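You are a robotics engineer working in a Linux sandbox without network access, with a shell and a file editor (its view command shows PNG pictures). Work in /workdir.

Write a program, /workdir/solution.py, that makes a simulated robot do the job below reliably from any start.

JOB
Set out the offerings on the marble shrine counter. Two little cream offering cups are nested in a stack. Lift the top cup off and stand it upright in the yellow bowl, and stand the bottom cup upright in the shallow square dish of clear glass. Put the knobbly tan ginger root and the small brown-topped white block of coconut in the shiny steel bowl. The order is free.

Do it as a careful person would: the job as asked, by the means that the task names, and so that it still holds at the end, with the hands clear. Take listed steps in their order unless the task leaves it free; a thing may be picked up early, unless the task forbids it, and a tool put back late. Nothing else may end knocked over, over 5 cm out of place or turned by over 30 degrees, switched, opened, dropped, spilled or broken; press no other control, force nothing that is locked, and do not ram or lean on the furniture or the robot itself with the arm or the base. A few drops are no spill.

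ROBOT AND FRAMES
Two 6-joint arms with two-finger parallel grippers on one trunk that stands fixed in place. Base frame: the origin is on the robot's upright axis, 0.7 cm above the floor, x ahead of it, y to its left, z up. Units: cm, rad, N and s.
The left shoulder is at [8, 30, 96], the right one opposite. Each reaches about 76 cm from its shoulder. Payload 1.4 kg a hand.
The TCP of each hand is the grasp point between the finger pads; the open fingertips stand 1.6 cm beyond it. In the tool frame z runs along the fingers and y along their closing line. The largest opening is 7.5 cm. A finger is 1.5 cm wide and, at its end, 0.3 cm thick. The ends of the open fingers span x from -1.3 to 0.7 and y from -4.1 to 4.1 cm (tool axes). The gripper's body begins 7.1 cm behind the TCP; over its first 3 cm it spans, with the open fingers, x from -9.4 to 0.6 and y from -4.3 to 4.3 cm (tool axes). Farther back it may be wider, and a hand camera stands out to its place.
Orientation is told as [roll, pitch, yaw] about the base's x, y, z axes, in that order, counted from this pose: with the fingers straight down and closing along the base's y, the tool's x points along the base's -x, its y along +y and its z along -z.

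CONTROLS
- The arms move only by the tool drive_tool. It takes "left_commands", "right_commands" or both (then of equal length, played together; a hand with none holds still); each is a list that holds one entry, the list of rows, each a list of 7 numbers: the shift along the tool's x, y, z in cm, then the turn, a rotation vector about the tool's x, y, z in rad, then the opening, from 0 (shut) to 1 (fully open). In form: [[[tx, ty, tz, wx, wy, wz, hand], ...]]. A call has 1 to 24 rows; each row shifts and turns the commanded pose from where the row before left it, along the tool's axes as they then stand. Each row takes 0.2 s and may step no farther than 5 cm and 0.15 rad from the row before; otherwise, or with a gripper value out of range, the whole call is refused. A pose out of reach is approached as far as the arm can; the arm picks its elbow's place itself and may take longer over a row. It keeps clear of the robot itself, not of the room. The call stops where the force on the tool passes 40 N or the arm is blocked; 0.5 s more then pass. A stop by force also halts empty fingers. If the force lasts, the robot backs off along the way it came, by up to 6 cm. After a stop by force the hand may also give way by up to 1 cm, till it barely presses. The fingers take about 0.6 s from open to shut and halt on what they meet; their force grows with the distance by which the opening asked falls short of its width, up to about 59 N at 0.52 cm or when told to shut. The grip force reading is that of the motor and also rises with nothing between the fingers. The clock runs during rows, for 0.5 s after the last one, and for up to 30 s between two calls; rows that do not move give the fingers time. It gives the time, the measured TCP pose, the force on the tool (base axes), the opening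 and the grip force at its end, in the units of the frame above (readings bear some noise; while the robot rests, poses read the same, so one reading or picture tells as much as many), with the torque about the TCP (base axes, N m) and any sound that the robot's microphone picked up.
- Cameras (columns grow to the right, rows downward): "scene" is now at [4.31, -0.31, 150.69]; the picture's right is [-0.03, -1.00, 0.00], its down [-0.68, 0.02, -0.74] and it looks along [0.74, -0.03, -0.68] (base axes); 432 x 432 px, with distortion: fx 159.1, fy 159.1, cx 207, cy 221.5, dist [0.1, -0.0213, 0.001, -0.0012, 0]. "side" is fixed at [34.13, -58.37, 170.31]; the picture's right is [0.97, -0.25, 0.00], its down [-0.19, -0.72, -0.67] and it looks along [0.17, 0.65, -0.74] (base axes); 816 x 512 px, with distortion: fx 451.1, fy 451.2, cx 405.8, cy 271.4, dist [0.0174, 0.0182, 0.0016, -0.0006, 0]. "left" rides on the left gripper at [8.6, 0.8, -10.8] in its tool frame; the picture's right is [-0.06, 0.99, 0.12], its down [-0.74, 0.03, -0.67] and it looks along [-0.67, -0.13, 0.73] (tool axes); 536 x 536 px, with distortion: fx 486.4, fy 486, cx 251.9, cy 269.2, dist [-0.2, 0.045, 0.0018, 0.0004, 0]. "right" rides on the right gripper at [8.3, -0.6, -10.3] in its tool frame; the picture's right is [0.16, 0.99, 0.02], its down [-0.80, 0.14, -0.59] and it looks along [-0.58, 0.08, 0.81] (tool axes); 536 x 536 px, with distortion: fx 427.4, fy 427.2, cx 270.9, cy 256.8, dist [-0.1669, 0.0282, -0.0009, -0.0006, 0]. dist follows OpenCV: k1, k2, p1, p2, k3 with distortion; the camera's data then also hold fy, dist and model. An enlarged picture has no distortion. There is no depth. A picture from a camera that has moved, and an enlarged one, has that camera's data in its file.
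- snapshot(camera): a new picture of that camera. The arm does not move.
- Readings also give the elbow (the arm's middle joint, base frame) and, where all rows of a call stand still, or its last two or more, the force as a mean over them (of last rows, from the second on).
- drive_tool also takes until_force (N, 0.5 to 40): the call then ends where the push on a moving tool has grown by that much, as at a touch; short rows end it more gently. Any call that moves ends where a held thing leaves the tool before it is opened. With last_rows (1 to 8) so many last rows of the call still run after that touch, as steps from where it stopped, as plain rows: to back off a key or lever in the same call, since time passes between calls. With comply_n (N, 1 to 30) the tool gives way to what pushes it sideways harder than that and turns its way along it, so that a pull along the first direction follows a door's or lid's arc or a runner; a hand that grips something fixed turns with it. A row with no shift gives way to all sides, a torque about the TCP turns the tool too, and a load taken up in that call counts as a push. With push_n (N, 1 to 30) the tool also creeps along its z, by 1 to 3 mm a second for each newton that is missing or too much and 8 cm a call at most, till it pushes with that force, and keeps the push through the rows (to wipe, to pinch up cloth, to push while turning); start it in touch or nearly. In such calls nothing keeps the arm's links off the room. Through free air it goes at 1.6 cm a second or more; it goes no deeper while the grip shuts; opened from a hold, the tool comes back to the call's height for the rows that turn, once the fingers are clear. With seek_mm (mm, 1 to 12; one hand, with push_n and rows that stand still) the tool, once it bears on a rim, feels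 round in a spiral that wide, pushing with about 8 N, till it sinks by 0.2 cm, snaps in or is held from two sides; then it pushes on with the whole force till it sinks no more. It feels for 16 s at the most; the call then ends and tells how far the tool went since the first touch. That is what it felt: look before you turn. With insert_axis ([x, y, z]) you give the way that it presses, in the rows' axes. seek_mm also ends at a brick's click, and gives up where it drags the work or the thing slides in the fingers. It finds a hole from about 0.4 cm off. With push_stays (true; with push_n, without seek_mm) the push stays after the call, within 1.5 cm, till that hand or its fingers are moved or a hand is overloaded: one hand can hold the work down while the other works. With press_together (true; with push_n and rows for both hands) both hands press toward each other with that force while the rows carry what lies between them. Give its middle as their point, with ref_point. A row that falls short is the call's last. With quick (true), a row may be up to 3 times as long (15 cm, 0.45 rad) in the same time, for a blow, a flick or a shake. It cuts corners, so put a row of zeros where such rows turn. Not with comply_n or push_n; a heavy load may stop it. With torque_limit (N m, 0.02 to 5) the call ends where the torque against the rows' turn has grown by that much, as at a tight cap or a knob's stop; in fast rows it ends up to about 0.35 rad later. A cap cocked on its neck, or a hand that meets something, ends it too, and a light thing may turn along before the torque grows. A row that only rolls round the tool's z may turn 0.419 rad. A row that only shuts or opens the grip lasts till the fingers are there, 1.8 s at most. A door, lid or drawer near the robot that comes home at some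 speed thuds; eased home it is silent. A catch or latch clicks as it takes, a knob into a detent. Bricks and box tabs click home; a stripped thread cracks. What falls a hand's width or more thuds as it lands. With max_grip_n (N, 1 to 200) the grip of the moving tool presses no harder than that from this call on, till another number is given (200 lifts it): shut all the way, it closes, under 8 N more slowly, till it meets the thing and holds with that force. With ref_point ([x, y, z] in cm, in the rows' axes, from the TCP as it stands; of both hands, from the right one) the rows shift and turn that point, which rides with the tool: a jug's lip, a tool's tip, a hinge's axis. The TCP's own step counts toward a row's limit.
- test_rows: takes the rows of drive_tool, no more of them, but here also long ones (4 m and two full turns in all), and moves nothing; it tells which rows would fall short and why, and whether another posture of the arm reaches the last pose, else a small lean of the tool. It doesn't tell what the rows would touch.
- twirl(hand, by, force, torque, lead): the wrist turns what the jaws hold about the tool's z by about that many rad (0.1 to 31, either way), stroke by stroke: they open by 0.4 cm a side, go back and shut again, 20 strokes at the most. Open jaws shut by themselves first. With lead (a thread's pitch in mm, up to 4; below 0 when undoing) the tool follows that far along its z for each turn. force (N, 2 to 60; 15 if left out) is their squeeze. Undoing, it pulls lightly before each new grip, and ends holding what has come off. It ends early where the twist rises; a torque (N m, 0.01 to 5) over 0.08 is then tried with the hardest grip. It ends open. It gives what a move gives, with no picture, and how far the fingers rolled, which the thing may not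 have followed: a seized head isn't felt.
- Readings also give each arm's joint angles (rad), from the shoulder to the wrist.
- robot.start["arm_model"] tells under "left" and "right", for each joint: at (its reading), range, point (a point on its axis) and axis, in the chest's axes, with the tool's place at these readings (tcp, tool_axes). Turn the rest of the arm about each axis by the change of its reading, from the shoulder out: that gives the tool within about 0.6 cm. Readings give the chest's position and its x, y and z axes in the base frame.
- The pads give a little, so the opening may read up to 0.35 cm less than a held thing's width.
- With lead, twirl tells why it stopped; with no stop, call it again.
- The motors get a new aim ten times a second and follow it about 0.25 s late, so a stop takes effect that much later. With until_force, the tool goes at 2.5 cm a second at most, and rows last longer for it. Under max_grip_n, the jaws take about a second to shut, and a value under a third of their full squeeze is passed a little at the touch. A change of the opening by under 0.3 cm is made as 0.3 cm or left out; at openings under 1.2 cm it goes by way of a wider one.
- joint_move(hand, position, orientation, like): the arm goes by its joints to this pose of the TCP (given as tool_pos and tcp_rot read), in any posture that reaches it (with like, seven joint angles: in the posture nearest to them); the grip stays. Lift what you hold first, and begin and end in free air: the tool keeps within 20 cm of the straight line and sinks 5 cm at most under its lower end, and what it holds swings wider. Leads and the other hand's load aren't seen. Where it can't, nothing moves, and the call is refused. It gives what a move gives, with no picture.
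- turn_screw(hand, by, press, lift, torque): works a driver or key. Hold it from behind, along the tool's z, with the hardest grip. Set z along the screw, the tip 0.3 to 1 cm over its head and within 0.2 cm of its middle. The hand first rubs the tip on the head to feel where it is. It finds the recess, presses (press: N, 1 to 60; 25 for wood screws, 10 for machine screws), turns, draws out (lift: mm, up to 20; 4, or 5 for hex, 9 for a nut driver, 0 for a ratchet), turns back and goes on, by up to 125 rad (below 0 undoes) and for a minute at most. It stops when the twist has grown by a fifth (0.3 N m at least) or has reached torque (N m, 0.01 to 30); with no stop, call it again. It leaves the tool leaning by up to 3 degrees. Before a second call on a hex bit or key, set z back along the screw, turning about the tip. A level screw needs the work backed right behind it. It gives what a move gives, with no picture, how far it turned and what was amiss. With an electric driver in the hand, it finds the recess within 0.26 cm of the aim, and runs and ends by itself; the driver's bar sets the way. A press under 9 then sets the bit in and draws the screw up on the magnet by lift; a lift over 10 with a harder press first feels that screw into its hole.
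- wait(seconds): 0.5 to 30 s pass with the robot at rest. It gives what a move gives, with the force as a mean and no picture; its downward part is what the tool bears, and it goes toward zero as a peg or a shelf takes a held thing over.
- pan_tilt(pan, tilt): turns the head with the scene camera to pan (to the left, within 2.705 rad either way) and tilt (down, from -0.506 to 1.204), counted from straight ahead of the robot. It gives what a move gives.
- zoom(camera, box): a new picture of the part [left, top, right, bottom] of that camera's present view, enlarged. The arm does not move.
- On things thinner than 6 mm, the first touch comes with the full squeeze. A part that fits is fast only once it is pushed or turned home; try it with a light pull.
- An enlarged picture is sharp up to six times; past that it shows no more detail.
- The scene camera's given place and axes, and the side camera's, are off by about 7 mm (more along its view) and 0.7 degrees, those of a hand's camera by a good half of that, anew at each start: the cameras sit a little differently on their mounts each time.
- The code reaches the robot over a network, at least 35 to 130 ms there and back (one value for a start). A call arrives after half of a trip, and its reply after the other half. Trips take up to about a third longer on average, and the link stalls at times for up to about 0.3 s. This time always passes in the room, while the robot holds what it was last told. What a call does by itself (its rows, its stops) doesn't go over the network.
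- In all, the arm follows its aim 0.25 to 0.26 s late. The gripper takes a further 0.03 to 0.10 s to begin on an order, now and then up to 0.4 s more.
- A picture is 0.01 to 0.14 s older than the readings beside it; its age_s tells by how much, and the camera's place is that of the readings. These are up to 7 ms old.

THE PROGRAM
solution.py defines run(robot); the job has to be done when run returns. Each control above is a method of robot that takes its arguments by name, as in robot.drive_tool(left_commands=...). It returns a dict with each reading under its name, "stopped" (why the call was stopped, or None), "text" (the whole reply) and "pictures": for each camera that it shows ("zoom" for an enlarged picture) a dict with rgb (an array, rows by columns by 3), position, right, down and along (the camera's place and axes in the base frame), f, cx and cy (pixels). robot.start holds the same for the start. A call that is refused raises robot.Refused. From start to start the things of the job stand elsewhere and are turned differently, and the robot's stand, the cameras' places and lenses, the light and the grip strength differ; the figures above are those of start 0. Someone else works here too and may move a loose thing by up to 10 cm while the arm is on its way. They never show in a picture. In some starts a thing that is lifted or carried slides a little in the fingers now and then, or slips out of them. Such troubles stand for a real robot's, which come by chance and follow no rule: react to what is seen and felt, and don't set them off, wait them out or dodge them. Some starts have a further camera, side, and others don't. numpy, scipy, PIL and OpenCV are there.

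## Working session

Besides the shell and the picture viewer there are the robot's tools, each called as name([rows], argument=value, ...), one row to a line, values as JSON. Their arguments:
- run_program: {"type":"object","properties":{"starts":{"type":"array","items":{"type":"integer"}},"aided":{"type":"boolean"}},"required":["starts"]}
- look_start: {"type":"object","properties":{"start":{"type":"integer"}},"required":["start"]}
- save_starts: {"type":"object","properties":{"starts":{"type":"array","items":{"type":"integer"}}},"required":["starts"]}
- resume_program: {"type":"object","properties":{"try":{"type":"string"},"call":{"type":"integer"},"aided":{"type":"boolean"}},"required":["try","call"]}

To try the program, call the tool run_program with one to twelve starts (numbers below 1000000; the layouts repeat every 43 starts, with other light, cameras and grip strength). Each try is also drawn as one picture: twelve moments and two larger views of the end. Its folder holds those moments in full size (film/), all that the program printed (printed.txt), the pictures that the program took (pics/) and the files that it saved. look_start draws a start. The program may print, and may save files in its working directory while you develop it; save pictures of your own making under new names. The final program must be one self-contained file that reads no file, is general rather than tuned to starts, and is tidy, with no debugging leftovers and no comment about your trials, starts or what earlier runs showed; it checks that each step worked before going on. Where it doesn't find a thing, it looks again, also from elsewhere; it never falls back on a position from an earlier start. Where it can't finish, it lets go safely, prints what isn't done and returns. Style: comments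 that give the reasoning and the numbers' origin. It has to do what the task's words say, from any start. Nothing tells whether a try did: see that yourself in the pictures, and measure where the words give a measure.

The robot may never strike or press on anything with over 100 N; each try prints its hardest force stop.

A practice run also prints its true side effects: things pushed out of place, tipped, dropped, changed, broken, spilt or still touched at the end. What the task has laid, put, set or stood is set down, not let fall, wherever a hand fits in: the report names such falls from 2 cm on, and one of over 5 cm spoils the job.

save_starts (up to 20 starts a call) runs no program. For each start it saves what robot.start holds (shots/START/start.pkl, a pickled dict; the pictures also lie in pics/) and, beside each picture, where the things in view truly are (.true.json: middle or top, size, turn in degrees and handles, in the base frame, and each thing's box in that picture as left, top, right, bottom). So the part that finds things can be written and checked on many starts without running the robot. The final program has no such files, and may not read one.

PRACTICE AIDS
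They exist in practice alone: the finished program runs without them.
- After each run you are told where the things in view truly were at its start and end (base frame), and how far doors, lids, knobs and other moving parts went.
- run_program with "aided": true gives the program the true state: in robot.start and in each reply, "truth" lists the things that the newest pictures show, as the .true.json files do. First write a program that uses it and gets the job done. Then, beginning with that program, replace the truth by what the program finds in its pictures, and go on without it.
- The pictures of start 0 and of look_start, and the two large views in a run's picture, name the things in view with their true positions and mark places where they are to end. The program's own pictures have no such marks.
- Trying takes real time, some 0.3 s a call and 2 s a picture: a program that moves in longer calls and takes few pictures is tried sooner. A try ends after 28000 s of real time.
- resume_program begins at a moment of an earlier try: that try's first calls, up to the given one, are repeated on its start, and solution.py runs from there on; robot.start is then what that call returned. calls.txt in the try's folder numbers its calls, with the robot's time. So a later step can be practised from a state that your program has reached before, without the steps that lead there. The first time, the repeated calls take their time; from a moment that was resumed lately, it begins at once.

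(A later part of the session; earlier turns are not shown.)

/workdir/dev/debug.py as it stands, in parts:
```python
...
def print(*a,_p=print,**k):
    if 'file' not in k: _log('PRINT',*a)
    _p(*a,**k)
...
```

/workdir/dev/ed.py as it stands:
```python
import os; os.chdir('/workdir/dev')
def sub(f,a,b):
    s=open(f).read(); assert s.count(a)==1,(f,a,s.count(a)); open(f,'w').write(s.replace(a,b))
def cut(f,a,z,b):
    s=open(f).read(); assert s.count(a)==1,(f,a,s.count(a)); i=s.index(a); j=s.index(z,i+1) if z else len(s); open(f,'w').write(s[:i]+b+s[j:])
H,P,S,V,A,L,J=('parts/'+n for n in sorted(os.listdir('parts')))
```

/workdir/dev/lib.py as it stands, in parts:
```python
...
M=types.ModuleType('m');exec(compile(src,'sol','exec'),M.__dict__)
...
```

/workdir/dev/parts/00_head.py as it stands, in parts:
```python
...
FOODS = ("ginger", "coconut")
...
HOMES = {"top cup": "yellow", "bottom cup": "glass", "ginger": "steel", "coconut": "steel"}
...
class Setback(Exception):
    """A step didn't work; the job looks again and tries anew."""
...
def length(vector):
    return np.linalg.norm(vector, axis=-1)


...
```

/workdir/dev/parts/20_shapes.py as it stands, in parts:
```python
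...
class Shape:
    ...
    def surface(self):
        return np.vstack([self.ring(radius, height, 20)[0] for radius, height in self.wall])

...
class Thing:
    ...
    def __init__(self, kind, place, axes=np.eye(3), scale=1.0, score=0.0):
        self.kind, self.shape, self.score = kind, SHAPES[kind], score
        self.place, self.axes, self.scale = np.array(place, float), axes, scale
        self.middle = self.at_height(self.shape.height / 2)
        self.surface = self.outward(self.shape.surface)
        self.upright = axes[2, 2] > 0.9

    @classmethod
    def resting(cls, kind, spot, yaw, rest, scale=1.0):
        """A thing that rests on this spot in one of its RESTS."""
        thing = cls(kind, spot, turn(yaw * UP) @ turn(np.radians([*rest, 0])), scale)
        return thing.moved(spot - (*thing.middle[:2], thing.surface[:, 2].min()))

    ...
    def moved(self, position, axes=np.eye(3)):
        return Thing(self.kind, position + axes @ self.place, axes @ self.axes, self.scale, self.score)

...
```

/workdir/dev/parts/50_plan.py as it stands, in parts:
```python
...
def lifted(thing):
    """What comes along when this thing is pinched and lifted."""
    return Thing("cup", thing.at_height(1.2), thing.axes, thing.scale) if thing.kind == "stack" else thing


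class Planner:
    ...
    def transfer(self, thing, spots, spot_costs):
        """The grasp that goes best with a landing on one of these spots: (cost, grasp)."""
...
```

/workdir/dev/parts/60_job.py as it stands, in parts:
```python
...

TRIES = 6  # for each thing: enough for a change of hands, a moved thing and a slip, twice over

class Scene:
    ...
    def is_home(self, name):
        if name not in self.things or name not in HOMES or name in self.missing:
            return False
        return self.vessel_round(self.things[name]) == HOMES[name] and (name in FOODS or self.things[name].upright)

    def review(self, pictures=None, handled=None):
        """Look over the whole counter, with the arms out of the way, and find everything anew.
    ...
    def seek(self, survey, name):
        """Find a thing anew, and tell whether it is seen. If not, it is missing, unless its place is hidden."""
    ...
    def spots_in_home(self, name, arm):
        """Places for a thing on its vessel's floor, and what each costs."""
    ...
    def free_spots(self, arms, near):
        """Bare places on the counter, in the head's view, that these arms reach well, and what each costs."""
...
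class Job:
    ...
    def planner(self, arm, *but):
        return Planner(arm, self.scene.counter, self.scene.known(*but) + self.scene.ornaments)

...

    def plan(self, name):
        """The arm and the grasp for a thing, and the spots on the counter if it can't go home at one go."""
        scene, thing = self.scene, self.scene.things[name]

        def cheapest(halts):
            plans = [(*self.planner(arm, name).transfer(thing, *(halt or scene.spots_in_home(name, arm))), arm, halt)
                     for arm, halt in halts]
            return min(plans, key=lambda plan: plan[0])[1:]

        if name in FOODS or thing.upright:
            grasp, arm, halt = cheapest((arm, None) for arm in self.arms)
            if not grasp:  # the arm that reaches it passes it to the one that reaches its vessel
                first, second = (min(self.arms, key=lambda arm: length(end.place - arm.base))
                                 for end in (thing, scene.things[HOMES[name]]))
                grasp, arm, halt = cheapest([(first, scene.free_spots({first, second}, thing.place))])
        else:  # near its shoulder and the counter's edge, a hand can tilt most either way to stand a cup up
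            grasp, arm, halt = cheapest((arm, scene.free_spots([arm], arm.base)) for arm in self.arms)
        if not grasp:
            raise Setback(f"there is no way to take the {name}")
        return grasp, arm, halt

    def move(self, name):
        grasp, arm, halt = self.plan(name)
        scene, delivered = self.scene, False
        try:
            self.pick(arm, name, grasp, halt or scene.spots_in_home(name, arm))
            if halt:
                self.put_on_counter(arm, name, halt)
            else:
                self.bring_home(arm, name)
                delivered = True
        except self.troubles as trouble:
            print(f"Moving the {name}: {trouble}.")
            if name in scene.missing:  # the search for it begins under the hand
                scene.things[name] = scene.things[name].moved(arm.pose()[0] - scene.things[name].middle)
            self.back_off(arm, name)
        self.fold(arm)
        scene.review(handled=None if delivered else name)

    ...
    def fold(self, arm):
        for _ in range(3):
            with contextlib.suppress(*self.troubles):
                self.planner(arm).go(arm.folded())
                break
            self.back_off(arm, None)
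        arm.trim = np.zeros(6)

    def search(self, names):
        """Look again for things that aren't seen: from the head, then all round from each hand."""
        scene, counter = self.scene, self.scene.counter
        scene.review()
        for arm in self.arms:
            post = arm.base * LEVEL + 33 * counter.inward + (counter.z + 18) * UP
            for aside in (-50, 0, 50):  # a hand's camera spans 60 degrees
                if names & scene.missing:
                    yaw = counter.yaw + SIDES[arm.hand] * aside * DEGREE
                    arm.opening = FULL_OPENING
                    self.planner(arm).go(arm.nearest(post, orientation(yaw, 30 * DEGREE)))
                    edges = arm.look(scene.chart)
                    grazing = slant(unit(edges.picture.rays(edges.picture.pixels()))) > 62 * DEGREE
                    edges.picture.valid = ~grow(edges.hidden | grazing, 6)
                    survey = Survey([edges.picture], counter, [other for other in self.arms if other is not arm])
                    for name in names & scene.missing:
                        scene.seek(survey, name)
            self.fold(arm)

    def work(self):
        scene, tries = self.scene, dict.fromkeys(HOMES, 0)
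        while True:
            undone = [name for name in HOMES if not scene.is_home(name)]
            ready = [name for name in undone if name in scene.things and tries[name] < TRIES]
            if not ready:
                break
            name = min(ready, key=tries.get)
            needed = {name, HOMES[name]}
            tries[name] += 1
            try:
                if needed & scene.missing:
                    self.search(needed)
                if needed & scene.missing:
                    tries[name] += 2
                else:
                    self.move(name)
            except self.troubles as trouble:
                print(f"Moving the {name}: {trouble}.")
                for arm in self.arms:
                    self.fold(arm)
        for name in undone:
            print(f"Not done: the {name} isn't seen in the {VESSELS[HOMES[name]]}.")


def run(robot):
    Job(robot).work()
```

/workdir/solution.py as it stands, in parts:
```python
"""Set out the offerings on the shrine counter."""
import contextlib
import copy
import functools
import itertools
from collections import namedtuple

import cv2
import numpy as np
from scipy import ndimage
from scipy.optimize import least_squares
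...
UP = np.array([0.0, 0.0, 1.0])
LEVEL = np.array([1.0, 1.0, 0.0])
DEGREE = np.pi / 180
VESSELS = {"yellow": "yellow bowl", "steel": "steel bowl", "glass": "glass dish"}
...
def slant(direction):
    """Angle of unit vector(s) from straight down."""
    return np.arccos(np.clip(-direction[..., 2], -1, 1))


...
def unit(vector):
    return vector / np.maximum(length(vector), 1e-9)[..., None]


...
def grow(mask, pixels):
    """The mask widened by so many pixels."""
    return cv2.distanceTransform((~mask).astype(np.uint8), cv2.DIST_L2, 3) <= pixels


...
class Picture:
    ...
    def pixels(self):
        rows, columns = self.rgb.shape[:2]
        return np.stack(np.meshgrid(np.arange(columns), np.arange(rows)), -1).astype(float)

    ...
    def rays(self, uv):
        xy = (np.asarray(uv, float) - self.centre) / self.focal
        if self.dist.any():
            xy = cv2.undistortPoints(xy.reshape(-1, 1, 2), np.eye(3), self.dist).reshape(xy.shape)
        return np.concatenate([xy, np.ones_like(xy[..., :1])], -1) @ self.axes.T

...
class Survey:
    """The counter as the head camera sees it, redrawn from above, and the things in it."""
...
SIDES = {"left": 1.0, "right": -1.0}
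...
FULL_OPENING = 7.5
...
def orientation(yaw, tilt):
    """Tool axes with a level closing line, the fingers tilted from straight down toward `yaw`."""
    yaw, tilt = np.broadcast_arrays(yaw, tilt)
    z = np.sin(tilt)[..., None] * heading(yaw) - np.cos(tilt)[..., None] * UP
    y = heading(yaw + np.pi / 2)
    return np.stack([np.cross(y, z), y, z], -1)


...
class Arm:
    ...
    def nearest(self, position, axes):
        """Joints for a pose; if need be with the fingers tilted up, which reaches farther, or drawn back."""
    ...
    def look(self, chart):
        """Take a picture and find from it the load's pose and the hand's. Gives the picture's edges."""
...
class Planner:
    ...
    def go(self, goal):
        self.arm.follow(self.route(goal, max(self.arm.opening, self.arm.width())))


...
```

```bash
cd /workdir/dev; cat parts/30_survey.py; sed -n '/def photo/,/picture.moved(-position/p' parts/40_arm.py
```

```text
# ------------------------------------------------- the counter from the head

class Counter:
    """The marble top: its height, the heading to its wall, and how far off its edge and the wall are."""

    def __init__(self, z, yaw, front, back):
        self.z, self.yaw, self.front, self.back = z, yaw, front, back
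        self.inward, self.leftward = heading(yaw), heading(yaw + np.pi / 2)
        self.middle = self.inward * (front + back) / 2 + z * UP

    def covers(self, points, margin=0.0):
        depth = points @ self.inward
        return (depth > self.front + margin) & (depth < self.back - margin)

    def distance(self, points):
        """Distance from the counter and its wall; the edge is known to a centimetre or so."""
        depth = points @ self.inward
        return np.minimum(np.maximum(points[..., 2] - self.z, self.front - 1.2 - depth), self.back - 1.2 - depth)


def counter_heading(picture, pan, z):
    """The heading, near the head's, across which the longest straight lines run."""
    image = blur(np.log(top_view([picture], 65 * heading(pan) + z * UP, pan, (150, 130), 3).rgb + 20), 0.8)

    def straightness(degrees):
        warp = cv2.getRotationMatrix2D((225, 195), -degrees, 1) - [0, 0, 75]
        strip = cv2.warpAffine(image, warp, (300, 210))
        return (np.median(np.gradient(strip, axis=0), 1) ** 2).sum()

    return pan + max(np.arange(-25, 25.1, 0.5), key=straightness) * DEGREE


def find_counter(pictures, yaw, z, per_cm, arms):
    """The counter is the band with veins; the wall behind it and the doors below it are plain."""
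    view = top_view(pictures, 65 * heading(yaw) + z * UP, yaw, (110, 80), per_cm)
    change = np.abs(np.gradient(blur(np.log(view.rgb.mean(-1) + 20), 0.3 * per_cm), axis=1))
    change[~view.valid | covered(view, arms)] = 0
    veined = np.percentile(change, 60, axis=1)
    gain = np.cumsum(np.minimum(veined / (np.percentile(veined, 80) + 1e-9), 0.7) - 0.35)
    last = np.argmax(gain - np.minimum.accumulate(gain))
    first = np.argmin(gain[:last + 1])
    # The band ends at the lower edge of the slab's front face, which is veined too.
    return Counter(z, yaw, view.on_level([0, last], z - SLAB) @ heading(yaw),
                   view.on_level([0, first], z) @ heading(yaw))


class Survey:
    """The counter as the head camera sees it, redrawn from above, and the things in it."""

    PER_CM = 10  # about the detail that the head camera's enlargements hold at the counter

    def __init__(self, pictures, counter, arms, first=None):
        self.counter = counter
        self.view = top_view(pictures, counter.middle + 4 * counter.inward, counter.yaw,
                             (2 * SPAN, counter.back - counter.front + 20), self.PER_CM)
        self.hidden = covered(self.view, arms) | ~self.view.valid
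        self.ground = self.view.on_level(self.view.pixels(), counter.z)
        self.top = counter.covers(self.ground, 0.5) & ~self.hidden
        self.colours = colours(self.view.rgb, self.top)
        self.edges = Edges(self.view, self.hidden)
        # A thing that has left its place is where the view differs from the first one.
        self.changed = ~self.hidden
        if first:
            change = np.log((self.view.rgb + 20) / (first.view.rgb + 20))
            change = (change - np.median(change[self.top], 0)) * ~self.hidden[..., None]
            self.changed = length(blur(change, 3)) > 0.12

    def response(self, thing, anchor):
        """How well the thing's outline matches with the point `anchor` moved to every second pixel."""
        points, tangents = thing.outline(self.view.position)
        if thing.upright:  # its top rings alone, for they look alike all over the counter
            top = thing.inward(points)[:, 2] > 0.9 * thing.shape.height
            points, tangents, field = points[top], tangents[top], self.edges.field(2.0)
        else:  # sharp edges alone, for its straight flanks would match any broad streak
            field = self.edges.field(1.5) - 0.8 * self.edges.field(5.0)
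        uv = self.view.project(points)
        u, v = unit(self.view.project(points + 0.01 * tangents) - uv).T
        uv = np.round((uv - self.view.project(anchor)) / 2).astype(int)
        half = np.abs(uv).max()
        kernel = np.zeros((2 * half + 1, 2 * half + 1, 2), np.float32)
        kernel[uv[:, 1] + half, uv[:, 0] + half] = np.column_stack([v * v - u * u, -2 * u * v]) / (len(u) + 40)
        return sum(cv2.filter2D(field[::2, ::2, i], -1, kernel[..., i], borderType=cv2.BORDER_CONSTANT)
                   for i in (0, 1))

    def guesses(self, kind, rest, near, allowed):
        """A few likely poses for a thing that rests so, on the level of the spot `near`."""
        if kind in FOODS:
            yaws, scales = np.arange(0, 360 if kind == "ginger" or any(rest) else 180, 45), [1.0]
        elif kind == "glass":  # its faint double rim matches only at nearly the right turn and size
            yaws, scales = np.arange(0, 90, 4.5), [0.9, 0.95, 1.0, 1.05]
        else:
            yaws, scales = np.arange(0, 360, 12 if rest[1] else 360), [1.0]
        models = [Thing.resting(kind, near, yaw * DEGREE, rest, scale) for yaw in yaws for scale in scales]
        anchor = models[0].middle if kind in FOODS or any(rest) else models[0].at_height(SHAPES[kind].height)
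        shifts = self.view.on_level(self.view.pixels()[::2, ::2], anchor[2]) - anchor
        likely = self.changed[::2, ::2] | (length(shifts) < 3)
        possible = allowed(near + shifts) & grow(likely, 8)
        if kind in FOODS:  # a small warm patch on a plain ground
            warm = np.float32((self.colours["warm"] & ~self.hidden)[::2, ::2] & likely)
            return [model.moved(shifts[peak]) for peak in peaks((blur(warm, 4) - 1.5 * blur(warm, 11)) * possible)
                    for model in models]
        # A lying cup half matches itself at other headings, so each quarter of them gets its own say.
        found = []
        for group in np.array_split(models, 4 if rest[1] else 1):
            best, which = -1.0, 0
            for index, model in enumerate(group):
                response = self.response(model, anchor)
                best, which = np.maximum(best, response), np.where(response > best, index, which)
            found += [group[which[peak]].moved(shifts[peak]) for peak in peaks(best * possible)]
        return found

    def colour_fit(self, thing):
        """1 if enough of the thing's area has its colour, and less in proportion."""
        area = thing.mask(self.view) & ~self.hidden
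        colour, share, _ = LOOKS["cup" if thing.kind == "coconut" and not thing.upright else thing.kind]
        return min(1.0, np.count_nonzero(self.colours[colour] & area) / max(np.count_nonzero(area), 1) / share)

    def refit(self, thing, size=0.0):
        """The thing fitted near where it is given. A score over 1 tells that it is there."""
        yaw = 0.3 if thing.kind in FOODS or not thing.upright else 0.05 * thing.shape.square
        thing = self.edges.fit(thing, twist=(0, 0, yaw), size=size)
        # A short stretch of outline matches by chance more easily than a long one.
        shown = sample(self.edges.field(0), self.view.project(thing.outline(self.view.position)[0]))[:, 2].sum()
        thing.score *= self.colour_fit(thing) * shown / (shown + 20) / LOOKS[thing.kind][2]
        return thing

    def matches(self, kind, rests, near, allowed):
        return [self.refit(guess, 0.025) for rest in rests
                for guess in self.guesses(kind, rest, near, allowed) if self.colour_fit(guess) > 0.5]

    def without(self, mask, least=0.4):
        """This survey with a further part of it counted as hidden."""
        part = copy.copy(self)
        part.hidden = self.hidden | mask
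        part.edges = Edges(self.view, part.hidden, least)
        return part

    def find(self, kind, near, others=()):
        """The matches for a kind on the counter, where none of the others stands."""
        def free(places):
            gaps = [length((places - other.middle) * LEVEL) - other.shape.wall[0, 0] for other in others]
            whole = np.abs(places @ self.counter.leftward) < SPAN - 5
            return self.counter.covers(places) & whole & np.all(np.array(gaps) > 1.3, 0)

        # What shows within the rim of another thing isn't on the counter.
        part = self.without(np.any([hull_mask(self.view, other.rim()) for other in others], 0))
        return part.matches(kind, RESTS.get(kind, [(0, 0)]), np.array([*near[:2], self.counter.z]), free)

    def find_in(self, kind, vessel):
        """The matches for a kind on the floor of a vessel, whose near wall hides a part of them."""
        shape = vessel.shape
        rim = vessel.rim(shape.top[-2, 0])
        near_wall = vessel.mask(self.view) & ~hull_mask(self.view, np.vstack([rim, rim + 5 * UP]))
        rests = [*RESTS[kind], (0, 45)]  # here it may also lean on the wall
        # Against yellow, colour rules out chance matches, so a piece of a cup's rim is proof enough.
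        part = self.without(near_wall, 0.15 if vessel.kind == "yellow" else 0.4)
        return part.matches(kind, rests, vessel.at_height(shape.floor),
                            lambda places: shape.radii(vessel.inward(places)) < shape.top[1, 0])

    def ornaments(self, things):
        """The pagodas and the censer: big coloured or dark patches, whose nearest point is their foot."""
        known = grow(covered(self.view, things), 4) | self.hidden
        known |= self.ground @ self.counter.inward < self.counter.front
        sight = (self.ground - self.view.position) * LEVEL
        found = []
        for kind, colour in (("pagoda", self.colours["warm"] | self.colours["yellow"]),
                             ("censer", self.colours["dark"])):
            labels, count = ndimage.label(grow(~grow(~colour | known, 12), 12))  # thin streaks go
            for label in range(1, count + 1):
                patch = sight[labels == label]
                if len(patch) > 50 * self.PER_CM ** 2:
                    radius, ranges = SHAPES[kind].wall[0, 0], length(patch)
                    way = unit(patch[ranges < ranges.min() + 2 * radius].mean(0))
                    place = self.view.position + way * (ranges.min() + 0.9 * radius)
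                    found.append(Thing(kind, [*place[:2], self.counter.z]))
        return found

    def chart(self, things):
        """The marble's brightness, and where nothing stands on it."""
        bare = ~grow(~self.top | ~self.colours["plain"] | covered(self.view, things), 3)
        return Chart(self.view, self.counter.z, np.dstack([np.log(self.view.rgb.mean(-1) + 10), bare]))


# ------------------------------------------ finding a hand by the marble's veins

def veins(grey, seen):
    """The fine pattern of an image, without its shading, from the seen pixels alone."""
    weight = seen.astype(np.float32)
    fine, coarse = (blur(grey * weight, sigma) / (blur(weight, sigma) + 1e-4) for sigma in (1, 5))
    return (fine - coarse) * weight


class Chart:
    """The veins of the marble as a map, on which a hand's camera finds its own pose."""

    def __init__(self, view, z, layers):
        self.view, self.z, self.layers = view, z, layers

    def matches(self, picture, hidden, window):
        """Points of the marble, and the pixels at which the picture shows their patch of veins."""
        rays = picture.rays(picture.pixels())
        ground = picture.position + rays * (self.z - picture.position[2]) / np.minimum(rays[..., 2:], -1e-3)
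        grey, bare = np.moveaxis(sample(self.layers, self.view.project(ground)), -1, 0)
        bare = (bare > 0.99) & (rays[..., 2] < -0.1) & ~hidden
        points, pixels = [], []
        if bare.sum() < 1000:
            return points, pixels
        plain = colours(picture.rgb, bare)["plain"] & ~hidden
        seen = np.pad(veins(np.log(picture.rgb.mean(-1) + 10), ~grow(~plain, 2)), window)
        drawn = veins(grey, bare)
        rows, columns = 17, 29  # wider than high, since the marble is seen at a slant
        for v, u in itertools.product(range(0, len(bare) - rows, 7), range(0, len(bare.T) - columns, 12)):
            if bare[v:v + rows, u:u + columns].mean() < 0.8:
                continue
            response = cv2.matchTemplate(seen[v:v + rows + 2 * window, u:u + columns + 2 * window],
                                         drawn[v:v + rows, u:u + columns], cv2.TM_CCOEFF_NORMED)
            _, peak, _, (i, j) = cv2.minMaxLoc(response)
            if peak > 0.5 and 0 < i < 2 * window and 0 < j < 2 * window:
                before, after = response[[j, j - 1], [i - 1, i]], response[[j, j + 1], [i + 1, i]]
                fraction = (after - before) / (4 * peak - 2 * before - 2 * after + 1e-6)
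                points.append(ground[v + rows // 2, u + columns // 2])
                pixels.append((u + columns // 2 + i - window, v + rows // 2 + j - window) + fraction)
        return np.array(points), np.array(pixels)

    def locate(self, picture, hidden, position, axes, doubt):
        """The true pose of the tool that carries this picture, or None if too few veins agree.

        `doubt` is 1 where the given pose may be off by 2 cm and 5 degrees, and less in proportion.
        """
        picture, hidden = picture.halved(), grow(hidden, 6)[::2, ::2]
        for window in (int(56 * doubt), 6, 3):
            points, pixels = self.matches(picture.moved(position, axes), hidden, window)
            if len(points) < 25:
                return None
            spread = np.array([1.5, 1.5, 1.2, 0.06, 0.06, 0.06]) * (window + 4) / 56

            def misses(change):
                step = change * spread
                return picture.moved(position + step[:3], turn(step[3:]) @ axes).project(points) - pixels

            change, agreeing = consensus(misses, 3.0 if window > 10 else 1.2)
            position, axes = position + (change * spread)[:3], turn((change * spread)[3:]) @ axes
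        return (position, axes) if agreeing >= max(25, len(points) / 2) else None


def consensus(misses, tolerance):
    """The six numbers, each about 1 in size, that bring most of `misses` under the tolerance."""
    first = misses(np.zeros(6))
    slopes = np.stack([(misses(step) - first) * 1e3 for step in np.eye(6) / 1e3], -1)
    triples = np.random.default_rng(0).integers(len(first), size=(1500, 3))
    a, b = slopes[triples].reshape(-1, 6, 6), first[triples].reshape(-1, 6, 1)
    tries = -np.linalg.solve(a.transpose(0, 2, 1) @ a + np.eye(6), a.transpose(0, 2, 1) @ b)[..., 0]
    errors = length(first + np.einsum("nij,kj->kni", slopes, tries)) / tolerance
    best = np.argmax(np.maximum(1 - errors ** 2, 0).sum(1) - 0.1 * (tries ** 2).sum(1))
    agree = errors[best] < 1
    fit = least_squares(lambda x: np.r_[misses(x)[agree].ravel(), x], tries[best], loss="soft_l1", f_scale=0.5)
    return fit.x, agree.sum()


    def photo(self):
        """A picture from the hand, in the tool's frame; the fingertips in it set the camera's place right."""
        position, axes = self.reading()
        picture = Picture.of(self.robot.snapshot(camera=self.hand)["pictures"][self.hand])
        picture = picture.moved(-position @ axes, axes.T)
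```

```bash
cd /workdir/dev; cat chk.py; python3 chk.py 042; python3 chk.py 037; cat t6.py; cat lib.py
```

```text
import sys,glob,re
for d in sorted(glob.glob(f'/workdir/runs/{sys.argv[1]}*')):
    L=open(d+'/log.txt').read().split('\n');out=[];k='';land=''
    for l in L:
        if 'transfer' in l: k=l.split()[4][:3]
        if 'landing' in l: w=l.split();land=f"{w[9]}/{w[11]}"
        if ' survey' in l and land: out.append(k+' '+land);land=''
    print(d[-10:],*out,L[-2][10:],*[l[:90] for l in L if 'NOTE' in l or 'STOPPED' in l],sep=' | ')
2_start100 | sta 0.80/0.95 | cup 0.00/0.01 | gin 0.60/0.66 | coc 0.00/1.74 |  end cpu 72.31 rss 425
2_start102 | sta 0.00/0.00 | gin 0.60/3.98 | coc 0.20/3.72 | cup 0.00/0.00 | cup 0.00/0.03 | cup 0.00/-0.01 | cup 0.00/0.01 | cup 0.00/-0.00 | cup 0.40/0.59 |  end cpu 250.68 rss 425 |  34   58.3 STOPPED stopped in row 5 (right hand): the held thing left the tool; the comman | 294  512.1 STOPPED stopped in row 5 (left hand): the held thing left the tool; the command | 350  619.4 STOPPED stopped in row 5 (left hand): the held thing left the tool; the command | 371  670.3 STOPPED stopped in row 6 (left hand): the held thing left the tool; the command
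2_start106 | sta 1.40/1.40 | gin 0.00/0.02 | coc 0.00/2.13 | cup 1.60/1.59 |  end cpu 420.84 rss 437
2_start108 | sta 0.20/0.19 | cup 0.00/-0.01 | gin 0.20/3.87 | coc 0.00/3.86 |  end cpu 69.03 rss 429
2_start109 | sta 1.80/1.87 | cup 0.00/0.00 | gin 2.20/2.23 | coc 0.20/2.63 |  end cpu 75.61 rss 402
2_start114 | sta 0.00/-0.00 | cup 0.00/-0.00 | gin 1.00/2.33 | coc 0.00/2.40 |  end cpu 84.74 rss 424
42_start88 | sta 0.00/-0.01 | gin 0.00/0.29 | coc 0.00/2.14 | cup 0.00/-0.01 |  end cpu 83.36 rss 408
42_start89 | sta 0.20/0.22 | cup 0.00/0.01 | gin 1.20/3.07 | coc 0.40/3.35 |  end cpu 60.08 rss 441
42_start94 | sta 0.00/-0.00 | cup 0.00/-0.01 | gin 0.00/4.56 | coc 0.00/0.41 | coc 0.60/4.50 |  end cpu 85.22 rss 408
42_start97 | sta 1.00/1.07 | cup 0.00/0.00 | gin 2.20/2.88 | coc 0.00/2.32 | cup 0.00/-0.00 | cup 0.00/-0.03 | cup 0.00/-0.02 |  end cpu 171.59 rss 439 |  70  106.7 STOPPED stopped in row 7 (right hand): the held thing left the tool; the comman
from lib import *
def table(tag,**subs):
    s=src
    for a,b in subs.values():
        assert a in s,a
        s=s.replace(a,b)
    exec(compile(s,'sol','exec'),M.__dict__)
    out=[]
    for D in (66,68,69,70,71,72,73):
        a=arm('right');C=M.Counter(95.3,0,50,90);sc=M.Scene.__new__(M.Scene)
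        Y=M.Thing('yellow',[8+D,-30,C.z]);S=M.Thing('stack',[58,-10,C.z]);sc.things={'yellow':Y}
        sp=sc.spots_in_home('top cup',a);P=M.Planner(a,C,[Y]);c,g=P.transfer(S,*sp)
        if not g: out.append('none');continue
        L=P.landing(g.held,4.6,*sp);j=a.joints(L.position,L.axes);f,r=P.clearance(j[None],4.6+M.RELEASE)
        out.append(f"{D}: {L.fall:.1f} t{M.slant(L.axes[:,2])/M.DEGREE:.0f}/{M.slant(g.axes[:,2])/M.DEGREE:.0f} s{L.spot[0]-8-D:.1f} f{f[0]:.1f} r{r[0]:.1f}")
    print(tag,' | '.join(out))
table('base')
hv=('per_cm = 4.0','per_cm = 20.0');ln=('(leans / 7) ** 2','(leans / 2) ** 2');fine=('np.arange(0, 5.0, 0.25)','np.arange(0, 5.0, 0.1)')
import sys,pickle,json,numpy as np,types,os
src=''.join(open('/workdir/dev/parts/'+n).read() for n in sorted(os.listdir('/workdir/dev/parts')))
M=types.ModuleType('m');exec(compile(src,'sol','exec'),M.__dict__)
np.set_printoptions(precision=2,suppress=True,linewidth=200)
def arm(hand,shift=(0,0,0)):
    a=M.Arm.__new__(M.Arm);a.hand=hand;a.base=np.array([6.0,30*M.SIDES[hand],96.]);a.shift=np.array(shift,float)
    a.lens=np.array([8.3,0,-10.5]);a.located=True;a.held=None;a.wrist_error=np.zeros(6);a.opening=7.5;a.reply={hand+'_width':7.5};a.aim=a.folded();return a
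def scene(f):
    d=pickle.load(open(f,'rb'));s=M.Scene.__new__(M.Scene);s.counter=M.Counter(*d['counter']);s.things={n:M.Thing(*v) for n,v in d['things'].items()}
    s.missing=set();s.ornaments=[];s.wide=M.Picture(*d['tiles'][0]);s.arms=[arm('left'),arm('right')];return sTraceback (most recent call last):
  File "/workdir/dev/chk.py", line 6, in <module>
    if 'landing' in l: w=l.split();land=f"{w[9]}/{w[11]}"
                                                  ~^^^^
IndexError: list index out of range
```

```bash
cd /workdir/dev; cat > /tmp/e.py <<'E'
from ed import *
cut(J,'    def plan(self, name):','    def move(self, name):','''    def plan(self, name):
        """The grasp and the arm for a thing, and the spots on the counter if it is to halt there first."""
        scene, thing = self.scene, self.scene.things[name]
        first, last = (min(self.arms, key=lambda arm: length(end.place - arm.base))
                       for end in (thing, scene.things[HOMES[name]]))

        def option(arm, start, halt=None, surcharge=0.0):
            cost, grasp = self.planner(arm, name).transfer(start, *(halt or scene.spots_in_home(name, arm)))
            return cost + surcharge, grasp, arm, halt

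        if name in FOODS or thing.upright:
            options = [option(arm, thing) for arm in self.arms]
            if min(cost for cost, *_ in options) > HALT:
                # The arm that is nearer to the thing may pass it to the one that is nearer to its vessel.
                halt, load = scene.free_spots({first, last}, thing.place), lifted(thing)
                onward = option(last, load.moved(halt[0][0] - load.underside))[0]
                options.append(option(first, thing, halt, min(onward, 99) + HALT))
        else:  # near its shoulder and the counter's edge, a hand can tilt most either way to stand a cup up
            options = [option(arm, thing, scene.free_spots([arm], arm.base), HALT * (arm is not last))
                       for arm in self.arms]
        _, grasp, arm, halt = min(options, key=lambda plan: plan[0])
        if not grasp:
            raise Setback(f"there is no way to take the {name}")
        return grasp, arm, halt

''')
sub(J,'TRIES = 6  # for each thing: enough for a change of hands, a moved thing and a slip, twice over',
'''TRIES = 12  # moves for each thing: a cup that slips and topples takes up to four, and may do so again
HALT = 7.0  # the cost of setting a thing down on the way: that of a cup that is let go 1.4 cm too high''')
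sub(J,'tries[name] += 2','tries[name] += TRIES // 3  # three searches in vain are enough')
sub(S,'''        self.upright = axes[2, 2] > 0.9
''','''        self.underside = np.array([*self.middle[:2], self.surface[:, 2].min()])
        self.upright = axes[2, 2] > 0.9
''')
sub(S,'return thing.moved(spot - (*thing.middle[:2], thing.surface[:, 2].min()))','return thing.moved(spot - thing.underside)')
E
PYTHONPATH=. python3 /tmp/e.py; cat > t10.py <<'E'
from lib import *
import glob,time
for f in sorted(glob.glob('/workdir/runs/04[2]*/tiles0[0-9][0-9].pkl'))+['/workdir/runs/042_start102/tiles249.pkl']:
    try: s=scene(f)
    except Exception as e: continue
    if len(s.things)<6 or len(pickle.load(open(f,'rb'))['tiles'])<3: continue
    j=M.Job.__new__(M.Job);j.scene=s;j.arms=s.arms;o=[]
    for n in M.HOMES:
        if n in s.things and not s.is_home(n):
            t=time.time()
            d=min(j.planner(a,n).transfer(s.things[n],*s.spots_in_home(n,a))[0] for a in s.arms)
            try: g,a,h=j.plan(n);o.append(f"{n[:3]} {d:.1f} {a.hand[0]}{' HALT' if h else ''}")
            except M.Setback: o.append(n+' none')
    print(f[14:],o)
E
python3 t10.py
```

```text
042_start100/tiles061.pkl ['bot 0.0 r', 'gin 6.0 l', 'coc 2.6 l']
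042_start102/tiles041.pkl ['top 1.5 r', 'bot 0.3 r', 'gin 10.3 l', 'coc 9.0 l']
042_start102/tiles073.pkl ['top 78.6 r HALT', 'bottom cup none', 'coc 7.8 l']
042_start106/tiles057.pkl ['bot 0.1 r', 'gin 2.1 l', 'coc 2.1 l']
042_start106/tiles069.pkl ['top cup none', 'bot 0.1 r', 'gin 2.1 l', 'coc 2.1 l']
042_start108/tiles070.pkl ['bot 0.0 r', 'gin 8.6 l', 'coc 9.4 l']
042_start109/tiles057.pkl ['bot 0.0 r', 'gin 9.6 l', 'coc 6.1 l']
042_start109/tiles096.pkl ['gin 9.7 l', 'coc 6.1 l']
042_start114/tiles067.pkl ['bot -0.0 r', 'gin 6.0 l', 'coc 6.2 l']
042_start88/tiles057.pkl ['bot 0.3 l', 'gin 1.7 l', 'coc 2.2 l']
042_start88/tiles069.pkl ['bot 0.3 l', 'gin 1.7 l', 'coc 2.2 l']
042_start89/tiles058.pkl ['bot 0.0 r', 'gin 7.5 l', 'coc 7.0 l']
042_start89/tiles097.pkl ['gin 7.5 l', 'coc 7.0 l']
042_start94/tiles060.pkl ['bot -0.0 r', 'gin 8.7 r', 'coc inf l HALT']
042_start97/tiles056.pkl ['bot 0.1 r', 'gin 8.5 l', 'coc 4.4 l']
042_start97/tiles077.pkl ['bot 0.1 r', 'gin 8.5 l', 'coc 4.4 l']
042_start102/tiles249.pkl ['top 20.0 l HALT', 'bot inf l HALT']
```

```bash
cd /workdir/dev; cat > /tmp/e.py <<'E'
from ed import *
sub(H,'"""Set out the offerings on the shrine counter."""','''"""Set out the offerings on the shrine counter.

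The head camera finds the counter, and the things on it by fitting the outlines of simple solids.
The arms' readings are off by more than the pinch of a nested cup allows, so each hand finds its
true pose by matching the marble's veins in its own camera with those that the head saw. One thing
at a time is then pinched, carried and set down, with a look from the hand before each step. After
each move the head looks over the counter again, and what isn't seen in its vessel is fetched anew.

Lengths are in cm, angles in rad and places in the base frame, unless told otherwise.
"""''')
cut(J,'    def work(self):',None,'''    def work(self):
        """Move whatever isn't seen at home, the least tried first, so that one thing can make room for another."""
        scene, tries = self.scene, dict.fromkeys(HOMES, 0)
        while True:
            undone = [name for name in HOMES if not scene.is_home(name)]
            ready = [name for name in undone if name in scene.things and tries[name] < TRIES]
            if not ready:
                break
            name = min(ready, key=tries.get)
            try:
                self.search({name, HOMES[name]})
                self.move(name)
                tries[name] += 1
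            except self.troubles as trouble:
                print(f"Moving the {name}: {trouble}.")
                tries[name] += TRIES // 3  # nothing was moved, so a fourth such try would tell nothing new
                for arm in self.arms:
                    self.fold(arm)
                scene.review()
        for name in undone:
            print(f"Not done: the {name} isn't seen in the {VESSELS[HOMES[name]]}.")


def run(robot):
    try:
        job = Job(robot)
    except (Setback, robot.Refused) as trouble:
        print(f"Nothing is done, for the counter couldn't be looked over: {trouble}.")
    else:
        job.work()
''')
cut(J,'    def search(self, names):','    def work(self):','''    def search(self, names):
        """Look again for those of these things that are missing: from the head, then all round from each hand."""
        scene = self.scene
        if names & scene.missing:
            scene.review()
        for arm in self.arms:
            for aside in (-50, 0, 50):  # a hand's camera spans 60 degrees
                if names & scene.missing:
                    survey = self.hand_survey(arm, scene.counter.yaw + SIDES[arm.hand] * aside * DEGREE)
                    for name in names & scene.missing:
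                        scene.seek(survey, name)
                    if aside > 0 or not names & scene.missing:
                        self.fold(arm)
        for name in names & scene.missing:
            raise Setback(f"the {VESSELS.get(name, name)} isn't to be seen")

    def hand_survey(self, arm, yaw):
        """The counter as a hand sees it toward this heading, from a height that clears all but the pagodas."""
        counter = self.scene.counter
        post = arm.base * LEVEL + 33 * counter.inward + (counter.z + 18) * UP
        arm.opening = FULL_OPENING
        self.planner(arm).go(arm.nearest(post, orientation(yaw, 30 * DEGREE)))
        edges = arm.look(self.scene.chart)
        grazing = slant(unit(edges.picture.rays(edges.picture.pixels()))) > 62 * DEGREE
        edges.picture.valid = ~grow(edges.hidden | grazing, 6)
        return Survey([edges.picture], counter, [other for other in self.arms if other is not arm])

''')
E
PYTHONPATH=. python3 /tmp/e.py; cat build.sh; sh build.sh; python3 -m pyflakes /workdir/solution.py 2>&1 | head; sed -n '/def search/,/def hand_survey/p' parts/60_job.py
```

```text
#!/bin/sh
cd /workdir/dev
if [ "$1" = final ]; then cat parts/*.py > ../solution.py; else cat parts/*.py debug.py $1 > ../solution.py; fi
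python3 -m py_compile ../solution.py && wc -l ../solution.py; rm -rf ../__pycache__
1771 ../solution.py
python3.13: No module named pyflakes
    def search(self, names):
        """Look again for those of these things that are missing: from the head, then all round from each hand."""
        scene = self.scene
        if names & scene.missing:
            scene.review()
        for arm in self.arms:
            for aside in (-50, 0, 50):  # a hand's camera spans 60 degrees
                if names & scene.missing:
                    survey = self.hand_survey(arm, scene.counter.yaw + SIDES[arm.hand] * aside * DEGREE)
                    for name in names & scene.missing:
                        scene.seek(survey, name)
                    if aside > 0 or not names & scene.missing:
                        self.fold(arm)
        for name in names & scene.missing:
            raise Setback(f"the {VESSELS.get(name, name)} isn't to be seen")

    def hand_survey(self, arm, yaw):
```

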